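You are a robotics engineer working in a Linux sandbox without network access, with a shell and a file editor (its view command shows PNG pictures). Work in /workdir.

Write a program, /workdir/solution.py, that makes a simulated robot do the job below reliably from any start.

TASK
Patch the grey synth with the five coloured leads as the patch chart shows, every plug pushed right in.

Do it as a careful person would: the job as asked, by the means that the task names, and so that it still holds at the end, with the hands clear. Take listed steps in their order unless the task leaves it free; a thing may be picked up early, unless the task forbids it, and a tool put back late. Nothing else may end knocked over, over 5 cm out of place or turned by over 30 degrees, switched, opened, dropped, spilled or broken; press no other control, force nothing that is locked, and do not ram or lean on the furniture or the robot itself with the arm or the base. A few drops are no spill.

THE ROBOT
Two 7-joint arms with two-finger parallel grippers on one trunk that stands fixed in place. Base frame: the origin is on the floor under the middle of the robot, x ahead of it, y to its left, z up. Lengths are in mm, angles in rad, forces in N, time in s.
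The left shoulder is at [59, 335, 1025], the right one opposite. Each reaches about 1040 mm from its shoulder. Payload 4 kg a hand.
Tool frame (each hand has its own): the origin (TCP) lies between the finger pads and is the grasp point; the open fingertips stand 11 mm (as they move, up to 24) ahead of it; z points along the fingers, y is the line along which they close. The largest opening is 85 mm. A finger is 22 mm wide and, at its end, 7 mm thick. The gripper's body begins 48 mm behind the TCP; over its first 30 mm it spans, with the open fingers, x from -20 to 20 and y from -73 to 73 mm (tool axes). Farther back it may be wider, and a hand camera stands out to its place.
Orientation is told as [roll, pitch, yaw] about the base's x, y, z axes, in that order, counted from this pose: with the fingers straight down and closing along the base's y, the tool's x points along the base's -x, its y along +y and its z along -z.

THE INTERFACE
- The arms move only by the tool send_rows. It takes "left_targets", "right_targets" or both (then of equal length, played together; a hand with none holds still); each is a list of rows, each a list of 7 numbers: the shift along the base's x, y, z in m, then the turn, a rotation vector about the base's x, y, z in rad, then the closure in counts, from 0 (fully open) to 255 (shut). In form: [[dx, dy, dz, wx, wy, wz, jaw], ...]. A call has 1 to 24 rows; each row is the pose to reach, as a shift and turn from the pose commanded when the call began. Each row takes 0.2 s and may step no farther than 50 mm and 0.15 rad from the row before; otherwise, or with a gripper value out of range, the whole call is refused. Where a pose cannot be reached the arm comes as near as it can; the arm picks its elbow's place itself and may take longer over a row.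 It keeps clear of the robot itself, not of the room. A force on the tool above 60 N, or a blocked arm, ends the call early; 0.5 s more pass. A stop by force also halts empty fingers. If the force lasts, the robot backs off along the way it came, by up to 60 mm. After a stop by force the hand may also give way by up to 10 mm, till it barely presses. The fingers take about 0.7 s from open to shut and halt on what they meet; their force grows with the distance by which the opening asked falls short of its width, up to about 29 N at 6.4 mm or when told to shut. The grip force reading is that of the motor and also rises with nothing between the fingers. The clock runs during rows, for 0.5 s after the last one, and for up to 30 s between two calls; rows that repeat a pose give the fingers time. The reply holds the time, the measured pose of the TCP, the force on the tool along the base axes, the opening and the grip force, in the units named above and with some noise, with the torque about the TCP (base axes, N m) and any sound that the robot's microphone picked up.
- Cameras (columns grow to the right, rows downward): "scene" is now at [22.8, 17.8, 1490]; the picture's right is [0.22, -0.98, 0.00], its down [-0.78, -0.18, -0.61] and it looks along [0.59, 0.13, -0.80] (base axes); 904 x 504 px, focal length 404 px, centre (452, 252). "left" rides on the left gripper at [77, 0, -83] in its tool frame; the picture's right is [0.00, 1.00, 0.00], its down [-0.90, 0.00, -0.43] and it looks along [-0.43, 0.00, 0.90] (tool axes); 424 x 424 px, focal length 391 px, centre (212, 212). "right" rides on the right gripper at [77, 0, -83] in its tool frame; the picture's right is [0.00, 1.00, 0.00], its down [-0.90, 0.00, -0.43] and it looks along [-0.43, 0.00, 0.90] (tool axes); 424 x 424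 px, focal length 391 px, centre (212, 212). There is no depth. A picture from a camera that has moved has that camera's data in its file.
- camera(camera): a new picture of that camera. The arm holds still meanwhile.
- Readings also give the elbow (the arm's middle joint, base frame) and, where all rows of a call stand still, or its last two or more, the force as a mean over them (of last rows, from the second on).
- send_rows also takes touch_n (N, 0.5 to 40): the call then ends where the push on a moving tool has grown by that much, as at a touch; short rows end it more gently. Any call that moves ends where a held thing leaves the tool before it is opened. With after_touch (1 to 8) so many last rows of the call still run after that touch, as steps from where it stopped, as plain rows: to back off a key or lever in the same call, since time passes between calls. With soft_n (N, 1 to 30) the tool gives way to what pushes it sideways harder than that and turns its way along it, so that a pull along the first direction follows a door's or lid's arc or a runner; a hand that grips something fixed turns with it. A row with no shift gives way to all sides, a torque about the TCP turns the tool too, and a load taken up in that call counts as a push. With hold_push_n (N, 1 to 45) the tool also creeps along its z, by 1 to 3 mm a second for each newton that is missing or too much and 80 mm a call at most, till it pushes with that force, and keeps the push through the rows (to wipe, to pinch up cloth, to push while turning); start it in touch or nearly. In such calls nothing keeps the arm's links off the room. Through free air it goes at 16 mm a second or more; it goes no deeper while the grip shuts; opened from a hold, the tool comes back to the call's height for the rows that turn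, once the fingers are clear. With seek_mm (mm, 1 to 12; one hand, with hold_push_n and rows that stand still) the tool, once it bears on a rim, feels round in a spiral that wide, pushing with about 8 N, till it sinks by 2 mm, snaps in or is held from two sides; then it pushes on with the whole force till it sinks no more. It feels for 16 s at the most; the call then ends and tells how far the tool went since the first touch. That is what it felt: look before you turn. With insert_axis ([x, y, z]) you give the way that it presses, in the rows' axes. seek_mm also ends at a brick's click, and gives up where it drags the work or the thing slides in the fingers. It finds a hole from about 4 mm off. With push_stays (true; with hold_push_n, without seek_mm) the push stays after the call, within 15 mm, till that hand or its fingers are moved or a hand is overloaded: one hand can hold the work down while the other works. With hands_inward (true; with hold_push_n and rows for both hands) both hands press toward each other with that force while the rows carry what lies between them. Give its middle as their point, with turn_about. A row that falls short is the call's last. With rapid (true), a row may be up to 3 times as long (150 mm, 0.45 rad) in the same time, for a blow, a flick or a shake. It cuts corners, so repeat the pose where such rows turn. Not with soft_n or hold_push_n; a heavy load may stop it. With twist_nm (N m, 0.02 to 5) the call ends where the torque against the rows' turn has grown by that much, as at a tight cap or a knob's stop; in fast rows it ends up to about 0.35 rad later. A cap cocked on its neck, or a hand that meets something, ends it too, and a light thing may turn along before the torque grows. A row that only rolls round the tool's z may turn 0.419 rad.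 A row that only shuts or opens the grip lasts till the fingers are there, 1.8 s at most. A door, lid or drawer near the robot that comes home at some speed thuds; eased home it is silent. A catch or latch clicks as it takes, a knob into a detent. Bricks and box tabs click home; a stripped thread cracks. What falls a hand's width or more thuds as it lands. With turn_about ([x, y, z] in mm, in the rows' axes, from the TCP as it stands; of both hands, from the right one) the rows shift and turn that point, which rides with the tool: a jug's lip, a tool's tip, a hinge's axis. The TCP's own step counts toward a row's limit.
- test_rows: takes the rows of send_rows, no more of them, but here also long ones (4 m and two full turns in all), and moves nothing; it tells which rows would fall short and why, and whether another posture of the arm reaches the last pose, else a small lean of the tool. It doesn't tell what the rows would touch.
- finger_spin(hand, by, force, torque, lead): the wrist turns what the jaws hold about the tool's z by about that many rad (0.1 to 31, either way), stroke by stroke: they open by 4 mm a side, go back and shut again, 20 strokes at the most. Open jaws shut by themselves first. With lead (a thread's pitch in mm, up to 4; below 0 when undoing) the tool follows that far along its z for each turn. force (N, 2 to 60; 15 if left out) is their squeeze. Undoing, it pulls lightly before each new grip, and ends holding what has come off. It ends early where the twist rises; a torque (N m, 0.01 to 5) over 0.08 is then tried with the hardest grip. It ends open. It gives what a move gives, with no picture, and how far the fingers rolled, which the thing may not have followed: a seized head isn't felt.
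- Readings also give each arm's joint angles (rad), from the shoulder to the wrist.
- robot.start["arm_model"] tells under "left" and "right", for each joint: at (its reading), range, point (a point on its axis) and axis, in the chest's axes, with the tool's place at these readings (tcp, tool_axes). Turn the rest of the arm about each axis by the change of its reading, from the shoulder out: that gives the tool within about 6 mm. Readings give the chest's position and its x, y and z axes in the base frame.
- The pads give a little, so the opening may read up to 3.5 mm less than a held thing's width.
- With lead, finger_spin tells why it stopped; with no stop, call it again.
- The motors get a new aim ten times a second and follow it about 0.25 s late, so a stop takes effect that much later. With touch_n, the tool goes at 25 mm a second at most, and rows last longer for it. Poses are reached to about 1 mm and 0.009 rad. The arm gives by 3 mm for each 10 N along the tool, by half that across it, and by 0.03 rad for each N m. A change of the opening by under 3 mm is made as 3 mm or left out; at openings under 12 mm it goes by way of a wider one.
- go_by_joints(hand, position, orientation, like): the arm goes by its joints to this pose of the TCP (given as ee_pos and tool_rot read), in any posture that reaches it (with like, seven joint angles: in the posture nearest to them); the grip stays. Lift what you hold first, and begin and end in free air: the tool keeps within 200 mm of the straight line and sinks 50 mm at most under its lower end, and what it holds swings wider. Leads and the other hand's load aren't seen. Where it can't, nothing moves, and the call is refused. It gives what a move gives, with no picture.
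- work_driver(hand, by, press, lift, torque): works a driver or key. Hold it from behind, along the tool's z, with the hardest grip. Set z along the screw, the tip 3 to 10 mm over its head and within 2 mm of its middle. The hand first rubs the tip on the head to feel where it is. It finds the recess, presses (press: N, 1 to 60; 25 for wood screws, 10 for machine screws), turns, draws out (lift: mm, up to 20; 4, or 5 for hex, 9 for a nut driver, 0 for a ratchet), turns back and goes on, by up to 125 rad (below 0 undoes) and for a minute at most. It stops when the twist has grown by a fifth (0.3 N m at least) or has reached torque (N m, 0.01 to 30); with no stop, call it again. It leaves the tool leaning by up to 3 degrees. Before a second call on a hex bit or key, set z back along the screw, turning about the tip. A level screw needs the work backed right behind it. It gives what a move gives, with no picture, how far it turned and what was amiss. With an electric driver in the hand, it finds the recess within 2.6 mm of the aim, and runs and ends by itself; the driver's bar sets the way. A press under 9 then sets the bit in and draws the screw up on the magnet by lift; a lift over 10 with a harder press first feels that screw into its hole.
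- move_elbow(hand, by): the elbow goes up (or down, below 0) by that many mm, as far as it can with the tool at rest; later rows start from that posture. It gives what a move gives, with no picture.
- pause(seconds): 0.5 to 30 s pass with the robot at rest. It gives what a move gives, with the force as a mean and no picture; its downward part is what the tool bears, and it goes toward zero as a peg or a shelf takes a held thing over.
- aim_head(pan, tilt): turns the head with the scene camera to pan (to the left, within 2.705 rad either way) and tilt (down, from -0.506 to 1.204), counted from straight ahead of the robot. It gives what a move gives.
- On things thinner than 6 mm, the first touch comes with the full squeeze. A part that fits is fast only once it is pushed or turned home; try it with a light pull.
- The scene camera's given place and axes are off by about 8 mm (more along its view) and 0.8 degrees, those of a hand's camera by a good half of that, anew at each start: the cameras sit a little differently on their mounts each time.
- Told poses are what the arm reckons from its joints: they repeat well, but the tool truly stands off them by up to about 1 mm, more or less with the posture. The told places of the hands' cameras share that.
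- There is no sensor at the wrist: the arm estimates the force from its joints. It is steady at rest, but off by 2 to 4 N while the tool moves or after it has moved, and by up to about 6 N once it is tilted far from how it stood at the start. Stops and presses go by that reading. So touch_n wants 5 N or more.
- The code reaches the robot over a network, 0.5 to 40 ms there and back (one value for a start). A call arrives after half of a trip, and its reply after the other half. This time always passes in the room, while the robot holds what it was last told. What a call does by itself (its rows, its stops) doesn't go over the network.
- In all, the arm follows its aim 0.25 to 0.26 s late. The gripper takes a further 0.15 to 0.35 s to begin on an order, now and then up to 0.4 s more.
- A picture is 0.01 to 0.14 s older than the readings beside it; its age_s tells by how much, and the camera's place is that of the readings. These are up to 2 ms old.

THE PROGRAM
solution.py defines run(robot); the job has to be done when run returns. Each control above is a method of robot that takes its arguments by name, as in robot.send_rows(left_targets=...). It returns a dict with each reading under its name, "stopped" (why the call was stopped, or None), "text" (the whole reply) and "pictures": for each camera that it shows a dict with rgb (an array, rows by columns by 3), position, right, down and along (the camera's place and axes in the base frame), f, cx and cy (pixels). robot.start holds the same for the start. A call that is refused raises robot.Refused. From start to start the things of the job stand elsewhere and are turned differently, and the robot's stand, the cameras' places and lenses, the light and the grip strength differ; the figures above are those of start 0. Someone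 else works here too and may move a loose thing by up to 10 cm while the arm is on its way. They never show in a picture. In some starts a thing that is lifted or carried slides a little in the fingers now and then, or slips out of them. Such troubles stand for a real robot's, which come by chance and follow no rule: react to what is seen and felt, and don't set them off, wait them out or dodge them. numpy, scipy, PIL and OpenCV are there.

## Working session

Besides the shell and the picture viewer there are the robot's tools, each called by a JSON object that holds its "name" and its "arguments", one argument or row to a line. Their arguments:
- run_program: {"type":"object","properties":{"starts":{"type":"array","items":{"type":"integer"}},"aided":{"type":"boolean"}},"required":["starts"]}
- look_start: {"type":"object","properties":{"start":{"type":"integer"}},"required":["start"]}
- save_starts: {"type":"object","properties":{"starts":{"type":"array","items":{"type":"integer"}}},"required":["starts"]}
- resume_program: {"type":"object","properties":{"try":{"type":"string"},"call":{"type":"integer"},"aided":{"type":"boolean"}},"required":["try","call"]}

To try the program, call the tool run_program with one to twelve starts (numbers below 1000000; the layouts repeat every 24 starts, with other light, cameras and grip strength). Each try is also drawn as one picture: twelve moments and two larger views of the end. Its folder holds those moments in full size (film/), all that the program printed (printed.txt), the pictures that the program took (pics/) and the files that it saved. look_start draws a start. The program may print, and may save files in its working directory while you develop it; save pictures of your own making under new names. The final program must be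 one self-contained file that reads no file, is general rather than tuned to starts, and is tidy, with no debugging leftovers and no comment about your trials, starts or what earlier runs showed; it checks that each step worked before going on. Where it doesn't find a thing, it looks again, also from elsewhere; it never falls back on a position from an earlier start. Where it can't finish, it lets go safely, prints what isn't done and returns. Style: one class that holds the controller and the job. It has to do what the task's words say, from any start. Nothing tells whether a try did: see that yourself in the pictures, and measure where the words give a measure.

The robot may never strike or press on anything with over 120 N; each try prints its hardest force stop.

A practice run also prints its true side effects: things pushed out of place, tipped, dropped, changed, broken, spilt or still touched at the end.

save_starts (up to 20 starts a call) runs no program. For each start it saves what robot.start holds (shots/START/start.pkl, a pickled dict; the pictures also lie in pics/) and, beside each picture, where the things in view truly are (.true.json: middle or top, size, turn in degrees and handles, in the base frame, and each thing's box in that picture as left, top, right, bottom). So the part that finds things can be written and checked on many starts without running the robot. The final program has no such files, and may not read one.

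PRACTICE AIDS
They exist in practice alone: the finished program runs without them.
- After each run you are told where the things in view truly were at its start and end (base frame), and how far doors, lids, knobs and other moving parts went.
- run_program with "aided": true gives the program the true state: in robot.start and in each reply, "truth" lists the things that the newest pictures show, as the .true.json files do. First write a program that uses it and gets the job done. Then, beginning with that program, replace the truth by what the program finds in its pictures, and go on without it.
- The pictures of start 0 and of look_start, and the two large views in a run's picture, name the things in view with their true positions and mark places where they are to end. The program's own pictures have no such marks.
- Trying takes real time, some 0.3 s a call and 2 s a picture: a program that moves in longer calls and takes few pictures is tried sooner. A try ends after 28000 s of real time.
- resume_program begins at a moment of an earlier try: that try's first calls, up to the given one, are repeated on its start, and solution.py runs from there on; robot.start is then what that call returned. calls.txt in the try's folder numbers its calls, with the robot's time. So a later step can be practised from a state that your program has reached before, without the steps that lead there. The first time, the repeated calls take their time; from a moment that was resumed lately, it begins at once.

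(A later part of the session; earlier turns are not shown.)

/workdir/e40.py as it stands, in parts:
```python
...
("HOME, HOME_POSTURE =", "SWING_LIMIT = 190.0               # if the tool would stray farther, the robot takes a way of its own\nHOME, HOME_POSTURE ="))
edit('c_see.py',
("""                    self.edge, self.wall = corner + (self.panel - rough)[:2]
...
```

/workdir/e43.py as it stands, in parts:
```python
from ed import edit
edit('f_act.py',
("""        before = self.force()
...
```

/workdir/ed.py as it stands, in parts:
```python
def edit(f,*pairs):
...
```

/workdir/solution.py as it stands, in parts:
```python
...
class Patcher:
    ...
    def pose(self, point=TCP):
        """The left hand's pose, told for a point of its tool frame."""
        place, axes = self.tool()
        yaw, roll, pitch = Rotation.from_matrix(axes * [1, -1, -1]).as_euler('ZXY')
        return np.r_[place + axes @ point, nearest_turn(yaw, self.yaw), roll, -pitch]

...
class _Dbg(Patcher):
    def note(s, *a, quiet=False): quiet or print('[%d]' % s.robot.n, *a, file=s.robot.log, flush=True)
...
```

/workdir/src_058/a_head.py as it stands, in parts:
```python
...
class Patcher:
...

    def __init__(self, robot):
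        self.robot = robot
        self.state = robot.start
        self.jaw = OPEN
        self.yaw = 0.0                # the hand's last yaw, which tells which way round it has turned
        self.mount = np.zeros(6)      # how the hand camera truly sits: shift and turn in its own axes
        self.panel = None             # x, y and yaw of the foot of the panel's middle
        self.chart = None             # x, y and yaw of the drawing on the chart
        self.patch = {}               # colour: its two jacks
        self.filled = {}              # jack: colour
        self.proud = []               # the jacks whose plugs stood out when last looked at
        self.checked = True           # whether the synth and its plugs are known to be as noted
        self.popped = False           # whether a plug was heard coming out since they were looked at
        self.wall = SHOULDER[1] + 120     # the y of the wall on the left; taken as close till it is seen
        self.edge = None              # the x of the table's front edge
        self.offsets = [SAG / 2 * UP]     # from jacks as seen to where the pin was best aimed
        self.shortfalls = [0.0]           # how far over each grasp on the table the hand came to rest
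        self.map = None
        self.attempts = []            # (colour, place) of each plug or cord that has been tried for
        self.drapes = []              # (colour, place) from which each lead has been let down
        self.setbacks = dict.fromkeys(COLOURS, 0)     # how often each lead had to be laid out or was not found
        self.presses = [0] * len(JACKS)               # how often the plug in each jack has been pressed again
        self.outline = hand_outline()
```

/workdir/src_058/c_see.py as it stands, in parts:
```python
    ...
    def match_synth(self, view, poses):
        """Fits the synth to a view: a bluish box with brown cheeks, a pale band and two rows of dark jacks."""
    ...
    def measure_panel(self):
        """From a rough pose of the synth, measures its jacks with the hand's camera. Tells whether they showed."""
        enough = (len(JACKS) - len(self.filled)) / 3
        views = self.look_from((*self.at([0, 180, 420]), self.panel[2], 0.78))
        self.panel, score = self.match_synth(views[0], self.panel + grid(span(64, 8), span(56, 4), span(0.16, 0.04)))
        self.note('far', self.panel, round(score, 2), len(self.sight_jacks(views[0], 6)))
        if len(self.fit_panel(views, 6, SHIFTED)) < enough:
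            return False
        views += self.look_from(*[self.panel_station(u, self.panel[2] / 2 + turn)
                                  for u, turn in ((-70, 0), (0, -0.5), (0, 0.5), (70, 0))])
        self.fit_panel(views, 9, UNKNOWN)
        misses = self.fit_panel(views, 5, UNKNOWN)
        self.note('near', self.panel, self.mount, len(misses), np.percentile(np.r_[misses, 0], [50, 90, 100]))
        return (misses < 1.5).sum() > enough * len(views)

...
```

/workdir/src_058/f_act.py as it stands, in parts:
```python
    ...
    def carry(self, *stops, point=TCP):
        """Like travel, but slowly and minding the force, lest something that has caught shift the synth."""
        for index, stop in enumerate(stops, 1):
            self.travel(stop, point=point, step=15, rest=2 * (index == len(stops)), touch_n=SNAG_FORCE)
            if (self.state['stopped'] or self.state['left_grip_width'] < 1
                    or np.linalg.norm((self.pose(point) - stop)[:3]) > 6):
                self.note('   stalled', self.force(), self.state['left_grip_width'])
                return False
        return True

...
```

```bash
cd /workdir && cat > e44.py <<'E'
from ed import edit
edit('f_act.py',
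("""            if (self.state['stopped'] or self.state['left_grip_width'] < 1
                    or np.linalg.norm((self.pose(point) - stop)[:3]) > 6):
""",
"""            slipped = self.state['left_grip_width'] < 1
            if slipped or self.state['stopped'] or np.linalg.norm((self.pose(point) - stop)[:3]) > 6:
                print('A lead has slipped from the fingers.' if slipped else 'The hand was held up on its way.')
"""))
E
PYTHONPATH=/workdir python3 e44.py && sh mk.sh final && awk 'length>120' solution.py; wc -l solution.py; grep -n "note\|print(\|open(\|pickle\|truth" solution.py; grep -n "#" solution.py | cut -c1-170; python3 - <<'E'
import ast,re
src=open('/workdir/solution.py').read()
t=ast.parse(src)
names=[n.name for n in ast.walk(t) if isinstance(n,ast.FunctionDef)]
consts=[x.id for n in t.body if isinstance(n,ast.Assign) for tg in n.targets for x in ast.walk(tg) if isinstance(x,ast.Name)]
print('unused:',[n for n in names+consts if len(re.findall(r'\b'+n+r'\b',src))<2])
attrs=set(re.findall(r'self\.(\w+)',src))
print('attrs once:',[a for a in attrs if len(re.findall(r'\b'+a+r'\b',src))<2])
for f in ast.walk(t):
    if isinstance(f,ast.FunctionDef):
        st={x.id for x in ast.walk(f) if isinstance(x,ast.Name) and isinstance(x.ctx,ast.Store)}|{a.arg for a in f.args.args}
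        ld={x.id for x in ast.walk(f) if isinstance(x,ast.Name) and isinstance(x.ctx,ast.Load)}
        if st-ld-{'_','self'}: print(f.name,st-ld-{'_','self'})
E
```

```text
1340 solution.py
260:        self.checked = True           # whether the synth and its plugs are known to be as noted
1051:                print('A lead has slipped from the fingers.' if slipped else 'The hand was held up on its way.')
1331:            print(f'Stopped: {trouble}.')
1334:                print(f'Not done: the {colour} lead has a plug that is not right in.')
21:# The hand, in its tool frame.
27:# Cross-sections (z, x from, x to, half-width in y) of the nearly shut hand and wrist, and of the camera.
31:# Ways to take a plug, the best first: the hand's tilt, and how far ahead of the plug's middle the fingers reach.
36:# The left arm: how near and far its wrist can be from the shoulder, and the room that its elbow needs.
39:AMPLE, MM_A_RAD = 65.0, 200.0     # a posture's margin that is enough, and what a joint's angle counts for in it
40:SWING_LIMIT = 190.0               # if the tool would stray farther, the robot takes a way of its own
42:PARKED = np.array([360.0, 340.0, 1120.0, 0.0, 0.0, 0.0])      # clear of the work and of the head camera's view
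44:# The synth. Jacks 0 to 6 are the upper row and 7 to 13 the lower one, each from the left.
48:# How unsure the panel's x, y and yaw and the hand camera's seat are: at first, and once they have been measured.
51:# The chart draws the panel enlarged on a leaning card, its upper jacks at this height.
54:# A plug, along its axis from its middle.
58:# A lead that is held by one plug: the height at which it hangs free, and where the tip of the other one then is.
61:LEASH = 225.0           # how far from the cord's end at a jack its other end may be laid
63:CRUISE_HEIGHT = 180.0   # over any loop that stands up from the panel
65:SHORTEST_LEG = 40.0     # how near to a plug's middle its cord can be pinched
66:TOW_LIMIT = 320.0       # the least x to which a cord is towed
68:PUSH_FORCE = 24.0       # more would shift the synth
69:ROCK = 0.07             # by how much the hand tilts to and fro while it pushes
70:SAG = 1.2               # how far the pin's tip dips under a light push
71:# Where the pin feels for a jack (right, up), and the dips that a plug may have in the fingers.
75:ROOM = 18.0             # free space that the fingers need beside a plug's axis
77:# Where the table is mapped from: how far to either side, in front of the panel and up.
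80:# Hue, its tolerance and the saturation of the coloured leads.
253:        self.yaw = 0.0                # the hand's last yaw, which tells which way round it has turned
254:        self.mount = np.zeros(6)      # how the hand camera truly sits: shift and turn in its own axes
255:        self.panel = None             # x, y and yaw of the foot of the panel's middle
256:        self.chart = None             # x, y and yaw of the drawing on the chart
257:        self.patch = {}               # colour: its two jacks
258:        self.filled = {}              # jack: colour
259:        self.proud = []               # the jacks whose plugs stood out when last looked at
260:        self.checked = True           # whether the synth and its plugs are known to be as noted
261:        self.popped = False           # whether a plug was heard coming out since they were looked at
262:        self.wall = SHOULDER[1] + 120     # the y of the wall on the left; taken as close till it is seen
263:        self.edge = None              # the x of the table's front edge
264:        self.offsets = [SAG / 2 * UP]     # from jacks as seen to where the pin was best aimed
265:        self.shortfalls = [0.0]           # how far over each grasp on the table the hand came to rest
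267:        self.attempts = []            # (colour, place) of each plug or cord that has been tried for
268:        self.drapes = []              # (colour, place) from which each lead has been let down
269:        self.setbacks = dict.fromkeys(COLOURS, 0)     # how often each lead had to be laid out or was not found
270:        self.presses = [0] * len(JACKS)               # how often the plug in each jack has been pressed again
273:    # ------------------------------------------------------------------ moving
453:    # ------------------------------------------------------------------ pictures
484:    # ------------------------------------------------------------------ the synth
674:    # ------------------------------------------------------------------ the leads on the table
774:    # ------------------------------------------------------------------ choosing what to do
853:                kink = max(0, -side * across - 40) / 150      # a cord that is taken back across stays by the panel
985:            lag = unit(unit(leg) - 0.7 * unit(corners[2] - corners[1]))       # the stiff cord trails only a little
1007:    # ------------------------------------------------------------------ handling a plug
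1030:            self.nudge(-1.5 * UP)     # a cord is so thin that the fingertips have to touch the table
1253:    # ------------------------------------------------------------------ the job
unused: ['__init__']
attrs once: []
measure_panel {'score'}
```

```bash
cd /workdir && cat > e45.py <<'E'
from ed import edit
import re
edit('c_see.py',
("self.panel, score = self.match_synth(views[0], self.panel", "self.panel, _ = self.match_synth(views[0], self.panel"),
("self.note('far', self.panel, round(score, 2), len(", "self.note('far', self.panel, len("))
s=open('src/a_head.py').read()
head,tail=s.split('    def __init__(self, robot):')
tail=re.sub(r'(?m)^(        self\..*?\S) +# ', lambda m: m.group(1).ljust(52)+'# ', tail)
open('src/a_head.py','w').write(head+'    def __init__(self, robot):'+tail)
E
PYTHONPATH=/workdir python3 e45.py && sh mk.sh final && awk 'length>120' solution.py; sed -n 244,275p solution.py; cp -r src src_061; cp solution.py final_061.py; md5sum solution.py
```

```text
class Patcher:
    """Finds the synth, reads its chart, and patches it lead by lead."""

    def __init__(self, robot):
        self.robot = robot
        self.state = robot.start
        self.jaw = OPEN
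        self.yaw = 0.0                              # the hand's last yaw, which tells which way round it has turned
        self.mount = np.zeros(6)                    # how the hand camera truly sits: shift and turn in its own axes
        self.panel = None                           # x, y and yaw of the foot of the panel's middle
        self.chart = None                           # x, y and yaw of the drawing on the chart
        self.patch = {}                             # colour: its two jacks
        self.filled = {}                            # jack: colour
        self.proud = []                             # the jacks whose plugs stood out when last looked at
        self.checked = True                         # whether the synth and its plugs are known to be as noted
        self.popped = False                         # whether a plug was heard coming out since they were looked at
        self.wall = SHOULDER[1] + 120               # the y of the wall on the left; taken as close till it is seen
        self.edge = None                            # the x of the table's front edge
        self.offsets = [SAG / 2 * UP]               # from jacks as seen to where the pin was best aimed
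        self.shortfalls = [0.0]                     # how far over each grasp on the table the hand came to rest
        self.map = None
        self.attempts = []                          # (colour, place) of each plug or cord that has been tried for
        self.drapes = []                            # (colour, place) from which each lead has been let down
        self.setbacks = dict.fromkeys(COLOURS, 0)   # how often each lead had to be laid out or was not found
        self.presses = [0] * len(JACKS)             # how often the plug in each jack has been pressed again
        self.outline = hand_outline()

    # ------------------------------------------------------------------ moving

    def tool(self, hand='left'):
d0253bdd2999a5367a6dbe4cbefd14e7  solution.py
```

{"name": "run_program", "arguments": {
  "starts": [720000,720001,720002,720003,720004,720005,720006,720007,720008,720009,720010,720011]
}}

```text
start 720000: the program ran to its end; ended at 881 s after 422 calls; force stops 0; side effects: none; picture: runs/061_start720000/film.png
truly, at the start (base frame, mm): green patch lead middle [604.0, 402.0, 733.0]; green plug middle [698.0, 408.0, 736.0], turned -99.0 degrees; green plug middle [692.0, 366.0, 736.0], turned -99.0 degrees; red patch lead middle [557.0, 262.0, 733.0]; red plug middle [629.0, 322.0, 736.0], turned -63.0 degrees; red plug middle [648.0, 284.0, 736.0], turned -63.0 degrees; white patch lead middle [522.0, 154.0, 733.0]; white plug middle [616.0, 149.0, 736.0], turned -105.0 degrees; white plug middle [605.0, 109.0, 736.0], turned -105.0 degrees; yellow patch lead middle [470.0, 30.0, 733.0]; yellow plug middle [562.0, 52.0, 736.0], turned -90.0 degrees; yellow plug middle [562.0, 10.0, 736.0], turned -90.0 degrees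; blue patch lead middle [518.0, -37.0, 733.0]; blue plug middle [609.0, -62.0, 736.0], turned -119.0 degrees; blue plug middle [589.0, -99.0, 736.0], turned -119.0 degrees; model head middle [511.0, -255.0, 740.0], turned -60.0 degrees
truly, at the end (base frame, mm): green patch lead middle [580.0, 25.0, 783.0]; green plug middle [668.0, 6.0, 802.0], turned 93.0 degrees; green plug middle [665.0, 63.0, 767.0], turned -87.0 degrees; red patch lead middle [577.0, 150.0, 789.0]; red plug middle [663.0, 101.0, 767.0], turned -87.0 degrees; red plug middle [659.0, 196.0, 802.0], turned 93.0 degrees; white patch lead middle [584.0, -48.0, 775.0]; white plug middle [670.0, -51.0, 767.0], turned -87.0 degrees; white plug middle [670.0, -32.0, 802.0], turned 93.0 degrees; yellow patch lead middle [578.0, 111.0, 781.0]; yellow plug middle [666.0, 44.0, 802.0], turned -88.0 degrees; yellow plug middle [660.0, 177.0, 767.0], turned 93.0 degrees; blue patch lead middle [577.0, 48.0, 771.0]; blue plug middle [667.0, 25.0, 767.0], turned 93.0 degrees; blue plug middle [664.0, 82.0, 802.0], turned -87.0 degrees; model hip block middle [515.0, -360.0, 742.0], turned -78.0 degrees

start 720001: the program ran to its end; ended at 930 s after 420 calls; force stops 0; side effects: none; picture: runs/061_start720001/film.png
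truly, at the start (base frame, mm): green patch lead middle [603.0, 371.0, 733.0]; green plug middle [693.0, 398.0, 736.0], turned -85.0 degrees; green plug middle [696.0, 357.0, 736.0], turned -85.0 degrees; red patch lead middle [508.0, 251.0, 733.0]; red plug middle [602.0, 258.0, 736.0], turned -99.0 degrees; red plug middle [595.0, 217.0, 736.0], turned -99.0 degrees; white patch lead middle [515.0, 157.0, 733.0]; white plug middle [605.0, 129.0, 736.0], turned -120.0 degrees; white plug middle [584.0, 93.0, 736.0], turned -120.0 degrees; yellow patch lead middle [488.0, 26.0, 733.0]; yellow plug middle [579.0, 51.0, 736.0], turned -87.0 degrees; yellow plug middle [581.0, 9.0, 736.0], turned -87.0 degrees; blue patch lead middle [483.0, -102.0, 733.0]; blue plug middle [576.0, -87.0, 736.0], turned -94.0 degrees; blue plug middle [573.0, -129.0, 736.0], turned -94.0 degrees; patch synth middle [727.0, 92.0, 780.0], turned -99.0 degrees
truly, at the end (base frame, mm): green patch lead middle [574.0, 73.0, 783.0]; green plug middle [656.0, 37.0, 802.0], turned 81.0 degrees; green plug middle [665.0, 93.0, 767.0], turned -99.0 degrees; red patch lead middle [597.0, 197.0, 788.0]; red plug middle [672.0, 130.0, 767.0], turned -99.0 degrees; red plug middle [687.0, 224.0, 802.0], turned 81.0 degrees; white patch lead middle [563.0, 1.0, 776.0]; white plug middle [647.0, -20.0, 767.0], turned -99.0 degrees; white plug middle [650.0, -1.0, 802.0], turned 81.0 degrees; yellow patch lead middle [590.0, 148.0, 786.0]; yellow plug middle [662.0, 74.0, 802.0], turned 81.0 degrees; yellow plug middle [684.0, 205.0, 767.0], turned -99.0 degrees; blue patch lead middle [576.0, 97.0, 771.0]; blue plug middle [659.0, 55.0, 767.0], turned 81.0 degrees; blue plug middle [669.0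, 112.0, 802.0], turned -99.0 degrees; model hip block middle [515.0, -360.0, 742.0], turned -78.0 degrees

start 720002: the program ran to its end; ended at 894 s after 434 calls; force stops 0; side effects: none; picture: runs/061_start720002/film.png
truly, at the start (base frame, mm): green patch lead middle [613.0, 293.0, 733.0]; green plug middle [703.0, 320.0, 736.0], turned -86.0 degrees; green plug middle [706.0, 278.0, 736.0], turned -86.0 degrees; red patch lead middle [463.0, 220.0, 733.0]; red plug middle [557.0, 223.0, 736.0], turned -101.0 degrees; red plug middle [549.0, 182.0, 736.0], turned -101.0 degrees; white patch lead middle [490.0, 142.0, 733.0]; white plug middle [583.0, 137.0, 736.0], turned -106.0 degrees; white plug middle [572.0, 96.0, 736.0], turned -106.0 degrees; yellow patch lead middle [488.0, 61.0, 733.0]; yellow plug middle [581.0, 46.0, 736.0], turned -112.0 degrees; yellow plug middle [565.0, 7.0, 736.0], turned -112.0 degrees; blue patch lead middle [504.0, -106.0, 733.0]; blue plug middle [590.0, -67.0, 736.0], turned -79.0 degrees; blue plug middle [598.0, -109.0, 736.0], turned -79.0 degrees; model head middle [511.0, -255.0, 740.0], turned -60.0 degrees
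truly, at the end (base frame, mm): green patch lead middle [608.0, -2.0, 761.0]; green plug middle [683.0, 49.0, 767.0], turned -76.0 degrees; green plug middle [697.0, -6.0, 802.0], turned -76.0 degrees; red patch lead middle [577.0, 107.0, 777.0]; red plug middle [650.0, 178.0, 802.0], turned -76.0 degrees; red plug middle [674.0, 86.0, 767.0], turned -76.0 degrees; white patch lead middle [623.0, -69.0, 764.0]; white plug middle [706.0, -43.0, 802.0], turned -76.0 degrees; white plug middle [711.0, -62.0, 767.0], turned -76.0 degrees; yellow patch lead middle [592.0, 69.0, 773.0]; yellow plug middle [688.0, 30.0, 802.0], turned 104.0 degrees; yellow plug middle [655.0, 159.0, 767.0], turned -76.0 degrees; blue patch lead middle [601.0, 25.0, 761.0]; blue plug middle [678.0, 67.0, 802.0], turned -76.0 degrees; blue plug middle [692.0, 12.0, 767.0], turned -76.0 degrees; model hip block middle [515.0, -360.0, 742.0], turned -78.0 degrees

start 720003: the program ran to its end; ended at 961 s after 443 calls; force stops 0; side effects: none; picture: runs/061_start720003/film.png
truly, at the start (base frame, mm): green patch lead middle [431.0, 274.0, 733.0]; green plug middle [506.0, 327.0, 736.0], turned -65.0 degrees; green plug middle [524.0, 294.0, 736.0], turned -69.0 degrees; red patch lead middle [457.0, 208.0, 733.0]; red plug middle [548.0, 228.0, 736.0], turned -87.0 degrees; red plug middle [548.0, 186.0, 736.0], turned -93.0 degrees; white patch lead middle [460.0, 137.0, 733.0]; white plug middle [552.0, 156.0, 736.0], turned -91.0 degrees; white plug middle [551.0, 114.0, 736.0], turned -91.0 degrees; yellow patch lead middle [434.0, 46.0, 733.0]; yellow plug middle [525.0, 71.0, 736.0], turned -88.0 degrees; yellow plug middle [527.0, 29.0, 736.0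], turned -88.0 degrees; blue patch lead middle [436.0, -50.0, 733.0]; blue plug middle [524.0, -17.0, 736.0], turned -83.0 degrees; blue plug middle [530.0, -59.0, 736.0], turned -83.0 degrees; lamp arm middle [558.0, -238.0, 759.0], turned -100.0 degrees
truly, at the end (base frame, mm): green patch lead middle [517.0, 80.0, 784.0]; green plug middle [599.0, 44.0, 802.0], turned 81.0 degrees; green plug middle [608.0, 100.0, 767.0], turned -99.0 degrees; red patch lead middle [535.0, 198.0, 770.0]; red plug middle [628.0, 232.0, 802.0], turned -99.0 degrees; red plug middle [614.0, 138.0, 767.0], turned -99.0 degrees; white patch lead middle [506.0, 6.0, 773.0]; white plug middle [590.0, -12.0, 767.0], turned -99.0 degrees; white plug middle [593.0, 6.0, 802.0], turned 81.0 degrees; yellow patch lead middle [531.0, 158.0, 770.0]; yellow plug middle [625.0, 213.0, 767.0], turned -99.0 degrees; yellow plug middle [605.0, 82.0, 802.0], turned -99.0 degrees; blue patch lead middle [520.0, 103.0, 764.0]; blue plug middle [602.0, 63.0, 767.0], turned 81.0 degrees; blue plug middle [611.0, 119.0, 802.0], turned -99.0 degrees; model hip block middle [465.0, -360.0, 742.0], turned -78.0 degrees

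start 720004: the program ran to its end; ended at 953 s after 456 calls; force stops 0; side effects: none; picture: runs/061_start720004/film.png
truly, at the start (base frame, mm): green patch lead middle [448.0, 282.0, 733.0]; green plug middle [538.0, 311.0, 736.0], turned -85.0 degrees; green plug middle [541.0, 269.0, 736.0], turned -85.0 degrees; red patch lead middle [410.0, 223.0, 733.0]; red plug middle [504.0, 231.0, 736.0], turned -98.0 degrees; red plug middle [498.0, 190.0, 736.0], turned -98.0 degrees; white patch lead middle [412.0, 153.0, 733.0]; white plug middle [505.0, 150.0, 736.0], turned -104.0 degrees; white plug middle [495.0, 110.0, 736.0], turned -104.0 degrees; yellow patch lead middle [571.0, -113.0, 733.0]; yellow plug middle [653.0, -67.0, 736.0], turned -74.0 degrees; yellow plug middle [665.0, -108.0, 736.0], turned -74.0 degrees; blue patch lead middle [454.0, -96.0, 733.0]; blue plug middle [545.0, -72.0, 736.0], turned -89.0 degrees; blue plug middle [546.0, -114.0, 736.0], turned -89.0 degrees; lamp arm middle [559.0, -237.0, 759.0], turned -100.0 degrees
truly, at the end (base frame, mm): green patch lead middle [590.0, 72.0, 767.0]; green plug middle [661.0, 122.0, 767.0], turned -94.0 degrees; green plug middle [657.0, 65.0, 802.0], turned 86.0 degrees; red patch lead middle [582.0, 219.0, 786.0]; red plug middle [663.0, 160.0, 767.0], turned -94.0 degrees; red plug middle [670.0, 255.0, 802.0], turned 86.0 degrees; white patch lead middle [568.0, 20.0, 776.0]; white plug middle [653.0, 8.0, 767.0], turned -94.0 degrees; white plug middle [654.0, 27.0, 802.0], turned 86.0 degrees; yellow patch lead middle [582.0, 172.0, 765.0]; yellow plug middle [668.0, 235.0, 767.0], turned -94.0 degrees; yellow plug middle [660.0, 103.0, 802.0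], turned -94.0 degrees; blue patch lead middle [580.0, 111.0, 774.0]; blue plug middle [658.0, 84.0, 767.0], turned -94.0 degrees; blue plug middle [662.0, 141.0, 802.0], turned 85.0 degrees; model hip block middle [465.0, -360.0, 742.0], turned -78.0 degrees

start 720005: the program ran to its end; ended at 933 s after 445 calls; force stops 0; side effects: none; picture: runs/061_start720005/film.png
truly, at the start (base frame, mm): green patch lead middle [474.0, 345.0, 733.0]; green plug middle [567.0, 352.0, 736.0], turned -98.0 degrees; green plug middle [561.0, 311.0, 736.0], turned -98.0 degrees; red patch lead middle [533.0, 205.0, 733.0]; red plug middle [624.0, 228.0, 736.0], turned -86.0 degrees; red plug middle [626.0, 191.0, 736.0], turned -90.0 degrees; white patch lead middle [515.0, 143.0, 733.0]; white plug middle [608.0, 129.0, 736.0], turned -108.0 degrees; white plug middle [593.0, 92.0, 736.0], turned -112.0 degrees; yellow patch lead middle [501.0, 26.0, 733.0]; yellow plug middle [594.0, 40.0, 736.0], turned -94.0 degrees; yellow plug middle [591.0, -2.0, 736.0], turned -94.0 degrees; blue patch lead middle [583.0, -127.0, 733.0]; blue plug middle [672.0, -96.0, 736.0], turned -84.0 degrees; blue plug middle [676.0, -138.0, 736.0], turned -84.0 degrees; lamp arm middle [608.0, -238.0, 759.0], turned -100.0 degrees
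truly, at the end (base frame, mm): green patch lead middle [613.0, 124.0, 773.0]; green plug middle [695.0, 80.0, 802.0], turned -100.0 degrees; green plug middle [705.0, 136.0, 767.0], turned 80.0 degrees; red patch lead middle [635.0, 233.0, 764.0]; red plug middle [728.0, 267.0, 802.0], turned -99.0 degrees; red plug middle [712.0, 173.0, 767.0], turned -100.0 degrees; white patch lead middle [602.0, 46.0, 765.0]; white plug middle [685.0, 24.0, 767.0], turned -100.0 degrees; white plug middle [689.0, 42.0, 802.0], turned -100.0 degrees; yellow patch lead middle [631.0, 188.0, 765.0]; yellow plug middle [725.0, 248.0, 767.0], turned -100.0 degrees; yellow plug middle [702.0, 117.0, 802.0], turned -100.0 degrees; blue patch lead middle [622.0, 152.0, 782.0]; blue plug middle [699.0, 98.0, 767.0], turned -100.0 degrees; blue plug middle [708.0, 154.0, 802.0], turned 80.0 degrees; model hip block middle [515.0, -360.0, 742.0], turned -78.0 degrees

start 720006: the program ran to its end; ended at 937 s after 433 calls; force stops 0; side effects: none; picture: runs/061_start720006/film.png
truly, at the start (base frame, mm): green patch lead middle [517.0, 470.0, 733.0]; green plug middle [606.0, 439.0, 736.0], turned -122.0 degrees; green plug middle [583.0, 403.0, 736.0], turned -122.0 degrees; red patch lead middle [460.0, 318.0, 733.0]; red plug middle [553.0, 306.0, 736.0], turned -111.0 degrees; red plug middle [538.0, 266.0, 736.0], turned -111.0 degrees; white patch lead middle [462.0, 134.0, 733.0]; white plug middle [545.0, 176.0, 736.0], turned -76.0 degrees; white plug middle [556.0, 135.0, 736.0], turned -76.0 degrees; yellow patch lead middle [440.0, 48.0, 733.0]; yellow plug middle [527.0, 86.0, 736.0], turned -79.0 degrees; yellow plug middle [534.0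, 45.0, 736.0], turned -79.0 degrees; blue patch lead middle [556.0, -84.0, 733.0]; blue plug middle [649.0, -71.0, 736.0], turned -95.0 degrees; blue plug middle [645.0, -112.0, 736.0], turned -95.0 degrees; model head middle [461.0, -206.0, 740.0], turned -60.0 degrees
truly, at the end (base frame, mm): green patch lead middle [516.0, 91.0, 783.0]; green plug middle [600.0, 62.0, 802.0], turned 86.0 degrees; green plug middle [604.0, 119.0, 767.0], turned -94.0 degrees; red patch lead middle [528.0, 216.0, 790.0]; red plug middle [607.0, 157.0, 767.0], turned -94.0 degrees; red plug middle [614.0, 252.0, 802.0], turned 86.0 degrees; white patch lead middle [511.0, 18.0, 774.0]; white plug middle [596.0, 5.0, 767.0], turned -94.0 degrees; white plug middle [598.0, 24.0, 802.0], turned 86.0 degrees; yellow patch lead middle [524.0, 167.0, 784.0]; yellow plug middle [603.0, 100.0, 802.0], turned 86.0 degrees; yellow plug middle [613.0, 233.0, 767.0], turned -94.0 degrees; blue patch lead middle [516.0, 114.0, 769.0]; blue plug middle [602.0, 81.0, 767.0], turned 86.0 degrees; blue plug middle [606.0, 138.0, 802.0], turned -94.0 degrees; model hip block middle [465.0, -310.0, 742.0], turned -78.0 degrees

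start 720007: the program ran to its end; ended at 965 s after 456 calls; force stops 0; side effects: none; picture: runs/061_start720007/film.png
truly, at the start (base frame, mm): green patch lead middle [603.0, 352.0, 733.0]; green plug middle [690.0, 387.0, 736.0], turned -81.0 degrees; green plug middle [697.0, 345.0, 736.0], turned -81.0 degrees; red patch lead middle [501.0, 248.0, 733.0]; red plug middle [595.0, 249.0, 736.0], turned -102.0 degrees; red plug middle [586.0, 208.0, 736.0], turned -102.0 degrees; white patch lead middle [502.0, 134.0, 733.0]; white plug middle [595.0, 126.0, 736.0], turned -107.0 degrees; white plug middle [583.0, 86.0, 736.0], turned -107.0 degrees; yellow patch lead middle [454.0, 39.0, 733.0]; yellow plug middle [548.0, 44.0, 736.0], turned -100.0 degrees; yellow plug middle [541.0, 2.0, 736.0], turned -100.0 degrees; blue patch lead middle [595.0, -146.0, 733.0]; blue plug middle [666.0, -84.0, 736.0], turned -62.0 degrees; blue plug middle [685.0, -122.0, 736.0], turned -62.0 degrees; model head middle [511.0, -255.0, 740.0], turned -60.0 degrees
truly, at the end (base frame, mm): green patch lead middle [560.0, 96.0, 764.0]; green plug middle [647.0, 124.0, 767.0], turned -91.0 degrees; green plug middle [646.0, 67.0, 802.0], turned -91.0 degrees; red patch lead middle [565.0, 217.0, 789.0]; red plug middle [648.0, 162.0, 767.0], turned -91.0 degrees; red plug middle [650.0, 257.0, 802.0], turned 89.0 degrees; white patch lead middle [559.0, 28.0, 764.0]; white plug middle [645.0, 29.0, 802.0], turned -91.0 degrees; white plug middle [645.0, 10.0, 767.0], turned -91.0 degrees; yellow patch lead middle [564.0, 168.0, 785.0]; yellow plug middle [647.0, 105.0, 802.0], turned 89.0 degrees; yellow plug middle [649.0, 238.0, 767.0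], turned -91.0 degrees; blue patch lead middle [560.0, 123.0, 765.0]; blue plug middle [648.0, 143.0, 802.0], turned -91.0 degrees; blue plug middle [647.0, 86.0, 767.0], turned -91.0 degrees; model hip block middle [515.0, -360.0, 742.0], turned -78.0 degrees

start 720008: the program ran to its end; ended at 1171 s after 569 calls; force stops 0; side effects: none; picture: runs/061_start720008/film.png
truly, at the start (base frame, mm): green patch lead middle [596.0, 414.0, 733.0]; green plug middle [687.0, 392.0, 736.0], turned -116.0 degrees; green plug middle [668.0, 354.0, 736.0], turned -116.0 degrees; red patch lead middle [494.0, 269.0, 733.0]; red plug middle [585.0, 295.0, 736.0], turned -87.0 degrees; red plug middle [585.0, 253.0, 736.0], turned -84.0 degrees; white patch lead middle [461.0, 182.0, 733.0]; white plug middle [551.0, 188.0, 736.0], turned -95.0 degrees; white plug middle [553.0, 174.0, 736.0], turned -87.0 degrees; yellow patch lead middle [509.0, 97.0, 736.0]; yellow plug middle [593.0, 111.0, 737.0], turned 108.0 degrees; yellow plug middle [602.0, 85.0, 736.0], turned 77.0 degrees; blue patch lead middle [517.0, 23.0, 733.0]; blue plug middle [616.0, 3.0, 736.0], turned -110.0 degrees; blue plug middle [586.0, -27.0, 736.0], turned -106.0 degrees; model head middle [511.0, -206.0, 740.0], turned -60.0 degrees
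truly, at the end (base frame, mm): green patch lead middle [596.0, 132.0, 783.0]; green plug middle [674.0, 90.0, 802.0], turned 77.0 degrees; green plug middle [687.0, 145.0, 767.0], turned -103.0 degrees; red patch lead middle [626.0, 253.0, 790.0]; red plug middle [696.0, 182.0, 767.0], turned -103.0 degrees; red plug middle [717.0, 275.0, 802.0], turned 77.0 degrees; white patch lead middle [582.0, 53.0, 770.0]; white plug middle [662.0, 34.0, 767.0], turned -103.0 degrees; white plug middle [666.0, 52.0, 802.0], turned 77.0 degrees; yellow patch lead middle [615.0, 209.0, 775.0]; yellow plug middle [683.0, 127.0, 802.0], turned 77.0 degrees; yellow plug middle [713.0, 256.0, 767.0], turned 77.0 degrees; blue patch lead middle [599.0, 153.0, 768.0]; blue plug middle [679.0, 108.0, 767.0], turned 77.0 degrees; blue plug middle [691.0, 164.0, 802.0], turned -103.0 degrees; model hip block middle [515.0, -310.0, 742.0], turned -78.0 degrees

start 720009: the program ran to its end; ended at 920 s after 423 calls; force stops 0; side effects: none; picture: runs/061_start720009/film.png
truly, at the start (base frame, mm): green patch lead middle [464.0, 277.0, 733.0]; green plug middle [545.0, 324.0, 736.0], turned -73.0 degrees; green plug middle [557.0, 284.0, 736.0], turned -73.0 degrees; red patch lead middle [458.0, 194.0, 734.0]; red plug middle [541.0, 240.0, 736.0], turned -74.0 degrees; red plug middle [551.0, 200.0, 736.0], turned -75.0 degrees; white patch lead middle [472.0, 137.0, 734.0]; white plug middle [566.0, 131.0, 736.0], turned -102.0 degrees; white plug middle [553.0, 92.0, 736.0], turned -104.0 degrees; yellow patch lead middle [475.0, 40.0, 733.0]; yellow plug middle [569.0, 41.0, 736.0], turned -102.0 degrees; yellow plug middle [560.0, 0.0,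 736.0], turned -102.0 degrees; blue patch lead middle [474.0, -95.0, 733.0]; blue plug middle [567.0, -81.0, 736.0], turned -95.0 degrees; blue plug middle [563.0, -123.0, 736.0], turned -95.0 degrees; model head middle [511.0, -256.0, 740.0], turned -60.0 degrees
truly, at the end (base frame, mm): green patch lead middle [577.0, 71.0, 766.0]; green plug middle [668.0, 85.0, 767.0], turned -100.0 degrees; green plug middle [658.0, 29.0, 802.0], turned -100.0 degrees; red patch lead middle [603.0, 189.0, 790.0]; red plug middle [675.0, 122.0, 767.0], turned -101.0 degrees; red plug middle [692.0, 215.0, 802.0], turned 80.0 degrees; white patch lead middle [564.0, -4.0, 774.0]; white plug middle [648.0, -27.0, 767.0], turned -100.0 degrees; white plug middle [651.0, -9.0, 802.0], turned 80.0 degrees; yellow patch lead middle [594.0, 141.0, 785.0]; yellow plug middle [665.0, 66.0, 802.0], turned 79.0 degrees; yellow plug middle [689.0, 197.0, 767.0], turned -100.0 degrees; blue patch lead middle [579.0, 91.0, 770.0]; blue plug middle [661.0, 47.0, 767.0], turned 79.0 degrees; blue plug middle [672.0, 103.0, 802.0], turned -100.0 degrees; model hip block middle [515.0, -360.0, 742.0], turned -78.0 degrees

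start 720010: the program ran to its end; ended at 881 s after 406 calls; force stops 0; side effects: none; picture: runs/061_start720010/film.png
truly, at the start (base frame, mm): green patch lead middle [577.0, 432.0, 733.0]; green plug middle [644.0, 498.0, 736.0], turned -58.0 degrees; green plug middle [666.0, 462.0, 736.0], turned -58.0 degrees; red patch lead middle [422.0, 302.0, 733.0]; red plug middle [512.0, 330.0, 736.0], turned -86.0 degrees; red plug middle [515.0, 288.0, 736.0], turned -86.0 degrees; white patch lead middle [452.0, 242.0, 733.0]; white plug middle [546.0, 247.0, 736.0], turned -99.0 degrees; white plug middle [539.0, 206.0, 736.0], turned -99.0 degrees; yellow patch lead middle [426.0, 108.0, 733.0]; yellow plug middle [512.0, 145.0, 736.0], turned -80.0 degrees; yellow plug middle [520.0, 104.0, 736.0], turned -80.0 degrees; blue patch lead middle [557.0, -6.0, 733.0]; blue plug middle [651.0, -13.0, 736.0], turned -108.0 degrees; blue plug middle [638.0, -53.0, 736.0], turned -108.0 degrees; model head middle [461.0, -155.0, 740.0], turned -60.0 degrees
truly, at the end (base frame, mm): green patch lead middle [583.0, 105.0, 765.0]; green plug middle [654.0, 165.0, 767.0], turned -71.0 degrees; green plug middle [673.0, 112.0, 802.0], turned -70.0 degrees; red patch lead middle [544.0, 219.0, 766.0]; red plug middle [610.0, 291.0, 802.0], turned -71.0 degrees; red plug middle [641.0, 201.0, 767.0], turned -71.0 degrees; white patch lead middle [605.0, 43.0, 765.0]; white plug middle [686.0, 76.0, 802.0], turned -71.0 degrees; white plug middle [692.0, 58.0, 767.0], turned -70.0 degrees; yellow patch lead middle [560.0, 180.0, 767.0]; yellow plug middle [616.0, 273.0, 767.0], turned -70.0 degrees; yellow plug middle [660.0, 148.0,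 802.0], turned -71.0 degrees; blue patch lead middle [575.0, 133.0, 779.0]; blue plug middle [667.0, 130.0, 767.0], turned -71.0 degrees; blue plug middle [648.0, 183.0, 802.0], turned 109.0 degrees; model hip block middle [465.0, -260.0, 742.0], turned -78.0 degrees

start 720011: the program ran to its end; ended at 942 s after 462 calls; force stops 0; side effects: none; picture: runs/061_start720011/film.png
truly, at the start (base frame, mm): green patch lead middle [415.0, 434.0, 733.0]; green plug middle [508.0, 421.0, 736.0], turned -110.0 degrees; green plug middle [493.0, 382.0, 736.0], turned -110.0 degrees; red patch lead middle [567.0, 458.0, 733.0]; red plug middle [661.0, 448.0, 736.0], turned -109.0 degrees; red plug middle [647.0, 408.0, 736.0], turned -109.0 degrees; white patch lead middle [430.0, 222.0, 733.0]; white plug middle [521.0, 245.0, 736.0], turned -89.0 degrees; white plug middle [522.0, 203.0, 736.0], turned -89.0 degrees; yellow patch lead middle [405.0, 116.0, 733.0]; yellow plug middle [497.0, 139.0, 736.0], turned -89.0 degrees; yellow plug middle [498.0, 97.0, 736.0], turned -89.0 degrees; blue patch lead middle [466.0, -39.0, 733.0]; blue plug middle [544.0, 14.0, 736.0], turned -69.0 degrees; blue plug middle [559.0, -25.0, 736.0], turned -69.0 degrees; model head middle [461.0, -156.0, 740.0], turned -60.0 degrees
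truly, at the end (base frame, mm): green patch lead middle [520.0, 158.0, 765.0]; green plug middle [611.0, 179.0, 767.0], turned -99.0 degrees; green plug middle [603.0, 122.0, 802.0], turned -99.0 degrees; red patch lead middle [537.0, 278.0, 771.0]; red plug middle [631.0, 310.0, 802.0], turned -99.0 degrees; red plug middle [617.0, 216.0, 767.0], turned -99.0 degrees; white patch lead middle [510.0, 94.0, 765.0]; white plug middle [597.0, 85.0, 802.0], turned -99.0 degrees; white plug middle [594.0, 66.0, 767.0], turned -98.0 degrees; yellow patch lead middle [535.0, 240.0, 773.0]; yellow plug middle [608.0, 160.0, 802.0], turned -99.0 degrees; yellow plug middle [628.0, 291.0, 767.0], turned 82.0 degrees; blue patch lead middle [524.0, 184.0, 765.0]; blue plug middle [614.0, 197.0, 802.0], turned -99.0 degrees; blue plug middle [605.0, 141.0, 767.0], turned -99.0 degrees; model hip block middle [465.0, -260.0, 742.0], turned -78.0 degrees
```

View /workdir/runs/061_start720004/film.png

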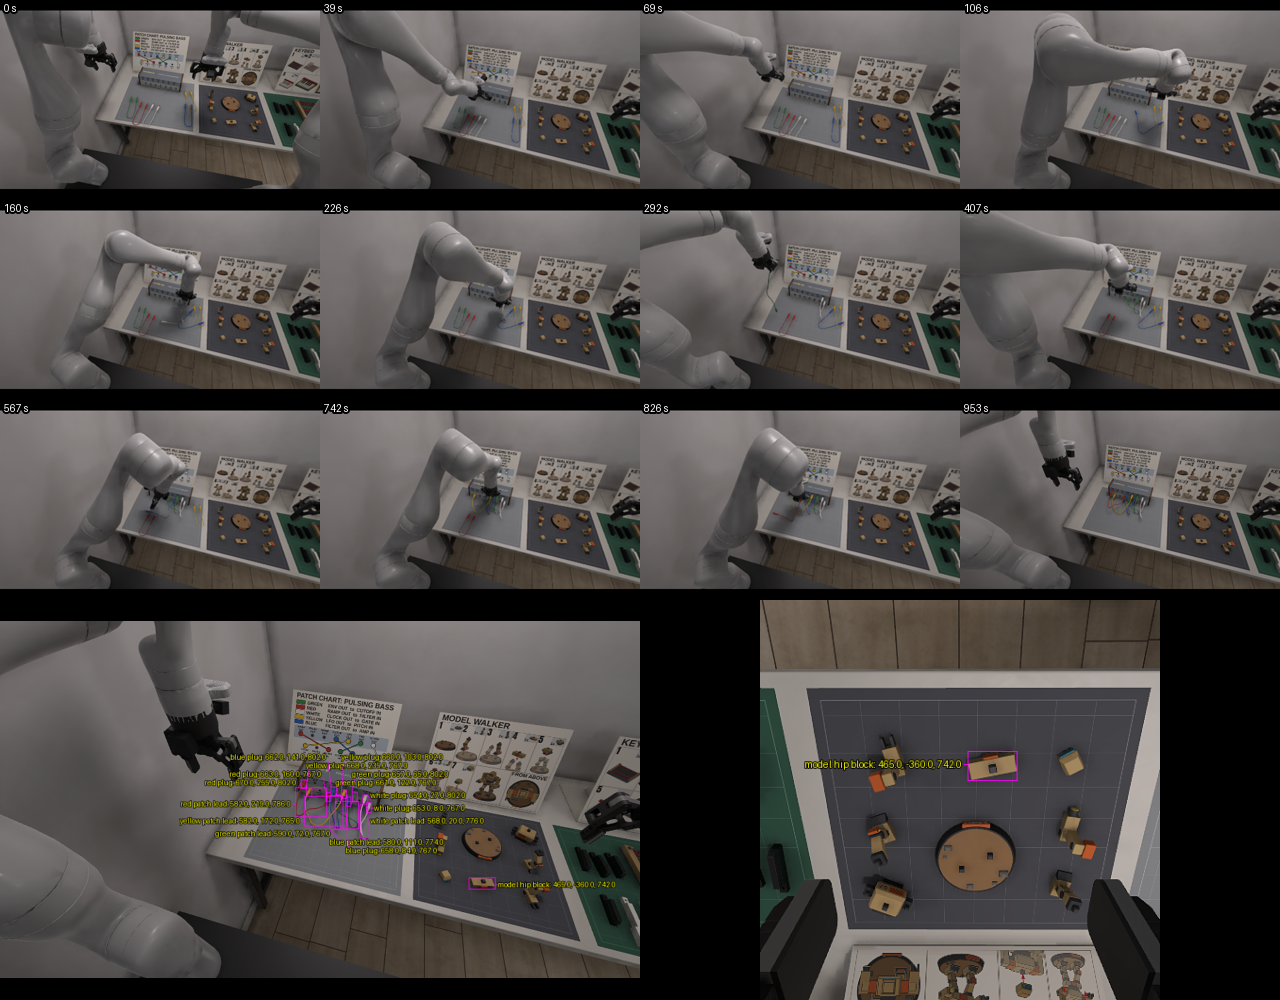

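```bash
cd /workdir && cat runs/061_*/printed.txt | head; grep -l "lamp" shots/*/pics/*.true.json shots/*/*.true.json 2>/dev/null | head -20; ls shots | wc -l; ls shots/0
```

```text
shots/14/pics/000_left.true.json
shots/14/pics/000_right.true.json
shots/14/pics/000_scene.true.json
shots/15/pics/000_left.true.json
shots/15/pics/000_right.true.json
shots/15/pics/000_scene.true.json
shots/3/pics/000_left.true.json
shots/3/pics/000_right.true.json
shots/3/pics/000_scene.true.json
shots/4/pics/000_left.true.json
shots/4/pics/000_right.true.json
shots/4/pics/000_scene.true.json
shots/500007/pics/000_left.true.json
shots/500007/pics/000_right.true.json
shots/500007/pics/000_scene.true.json
shots/500023/pics/000_left.true.json
shots/500023/pics/000_right.true.json
shots/500023/pics/000_scene.true.json
shots/500040/pics/000_left.true.json
shots/500040/pics/000_right.true.json
129
pics
start.pkl
```

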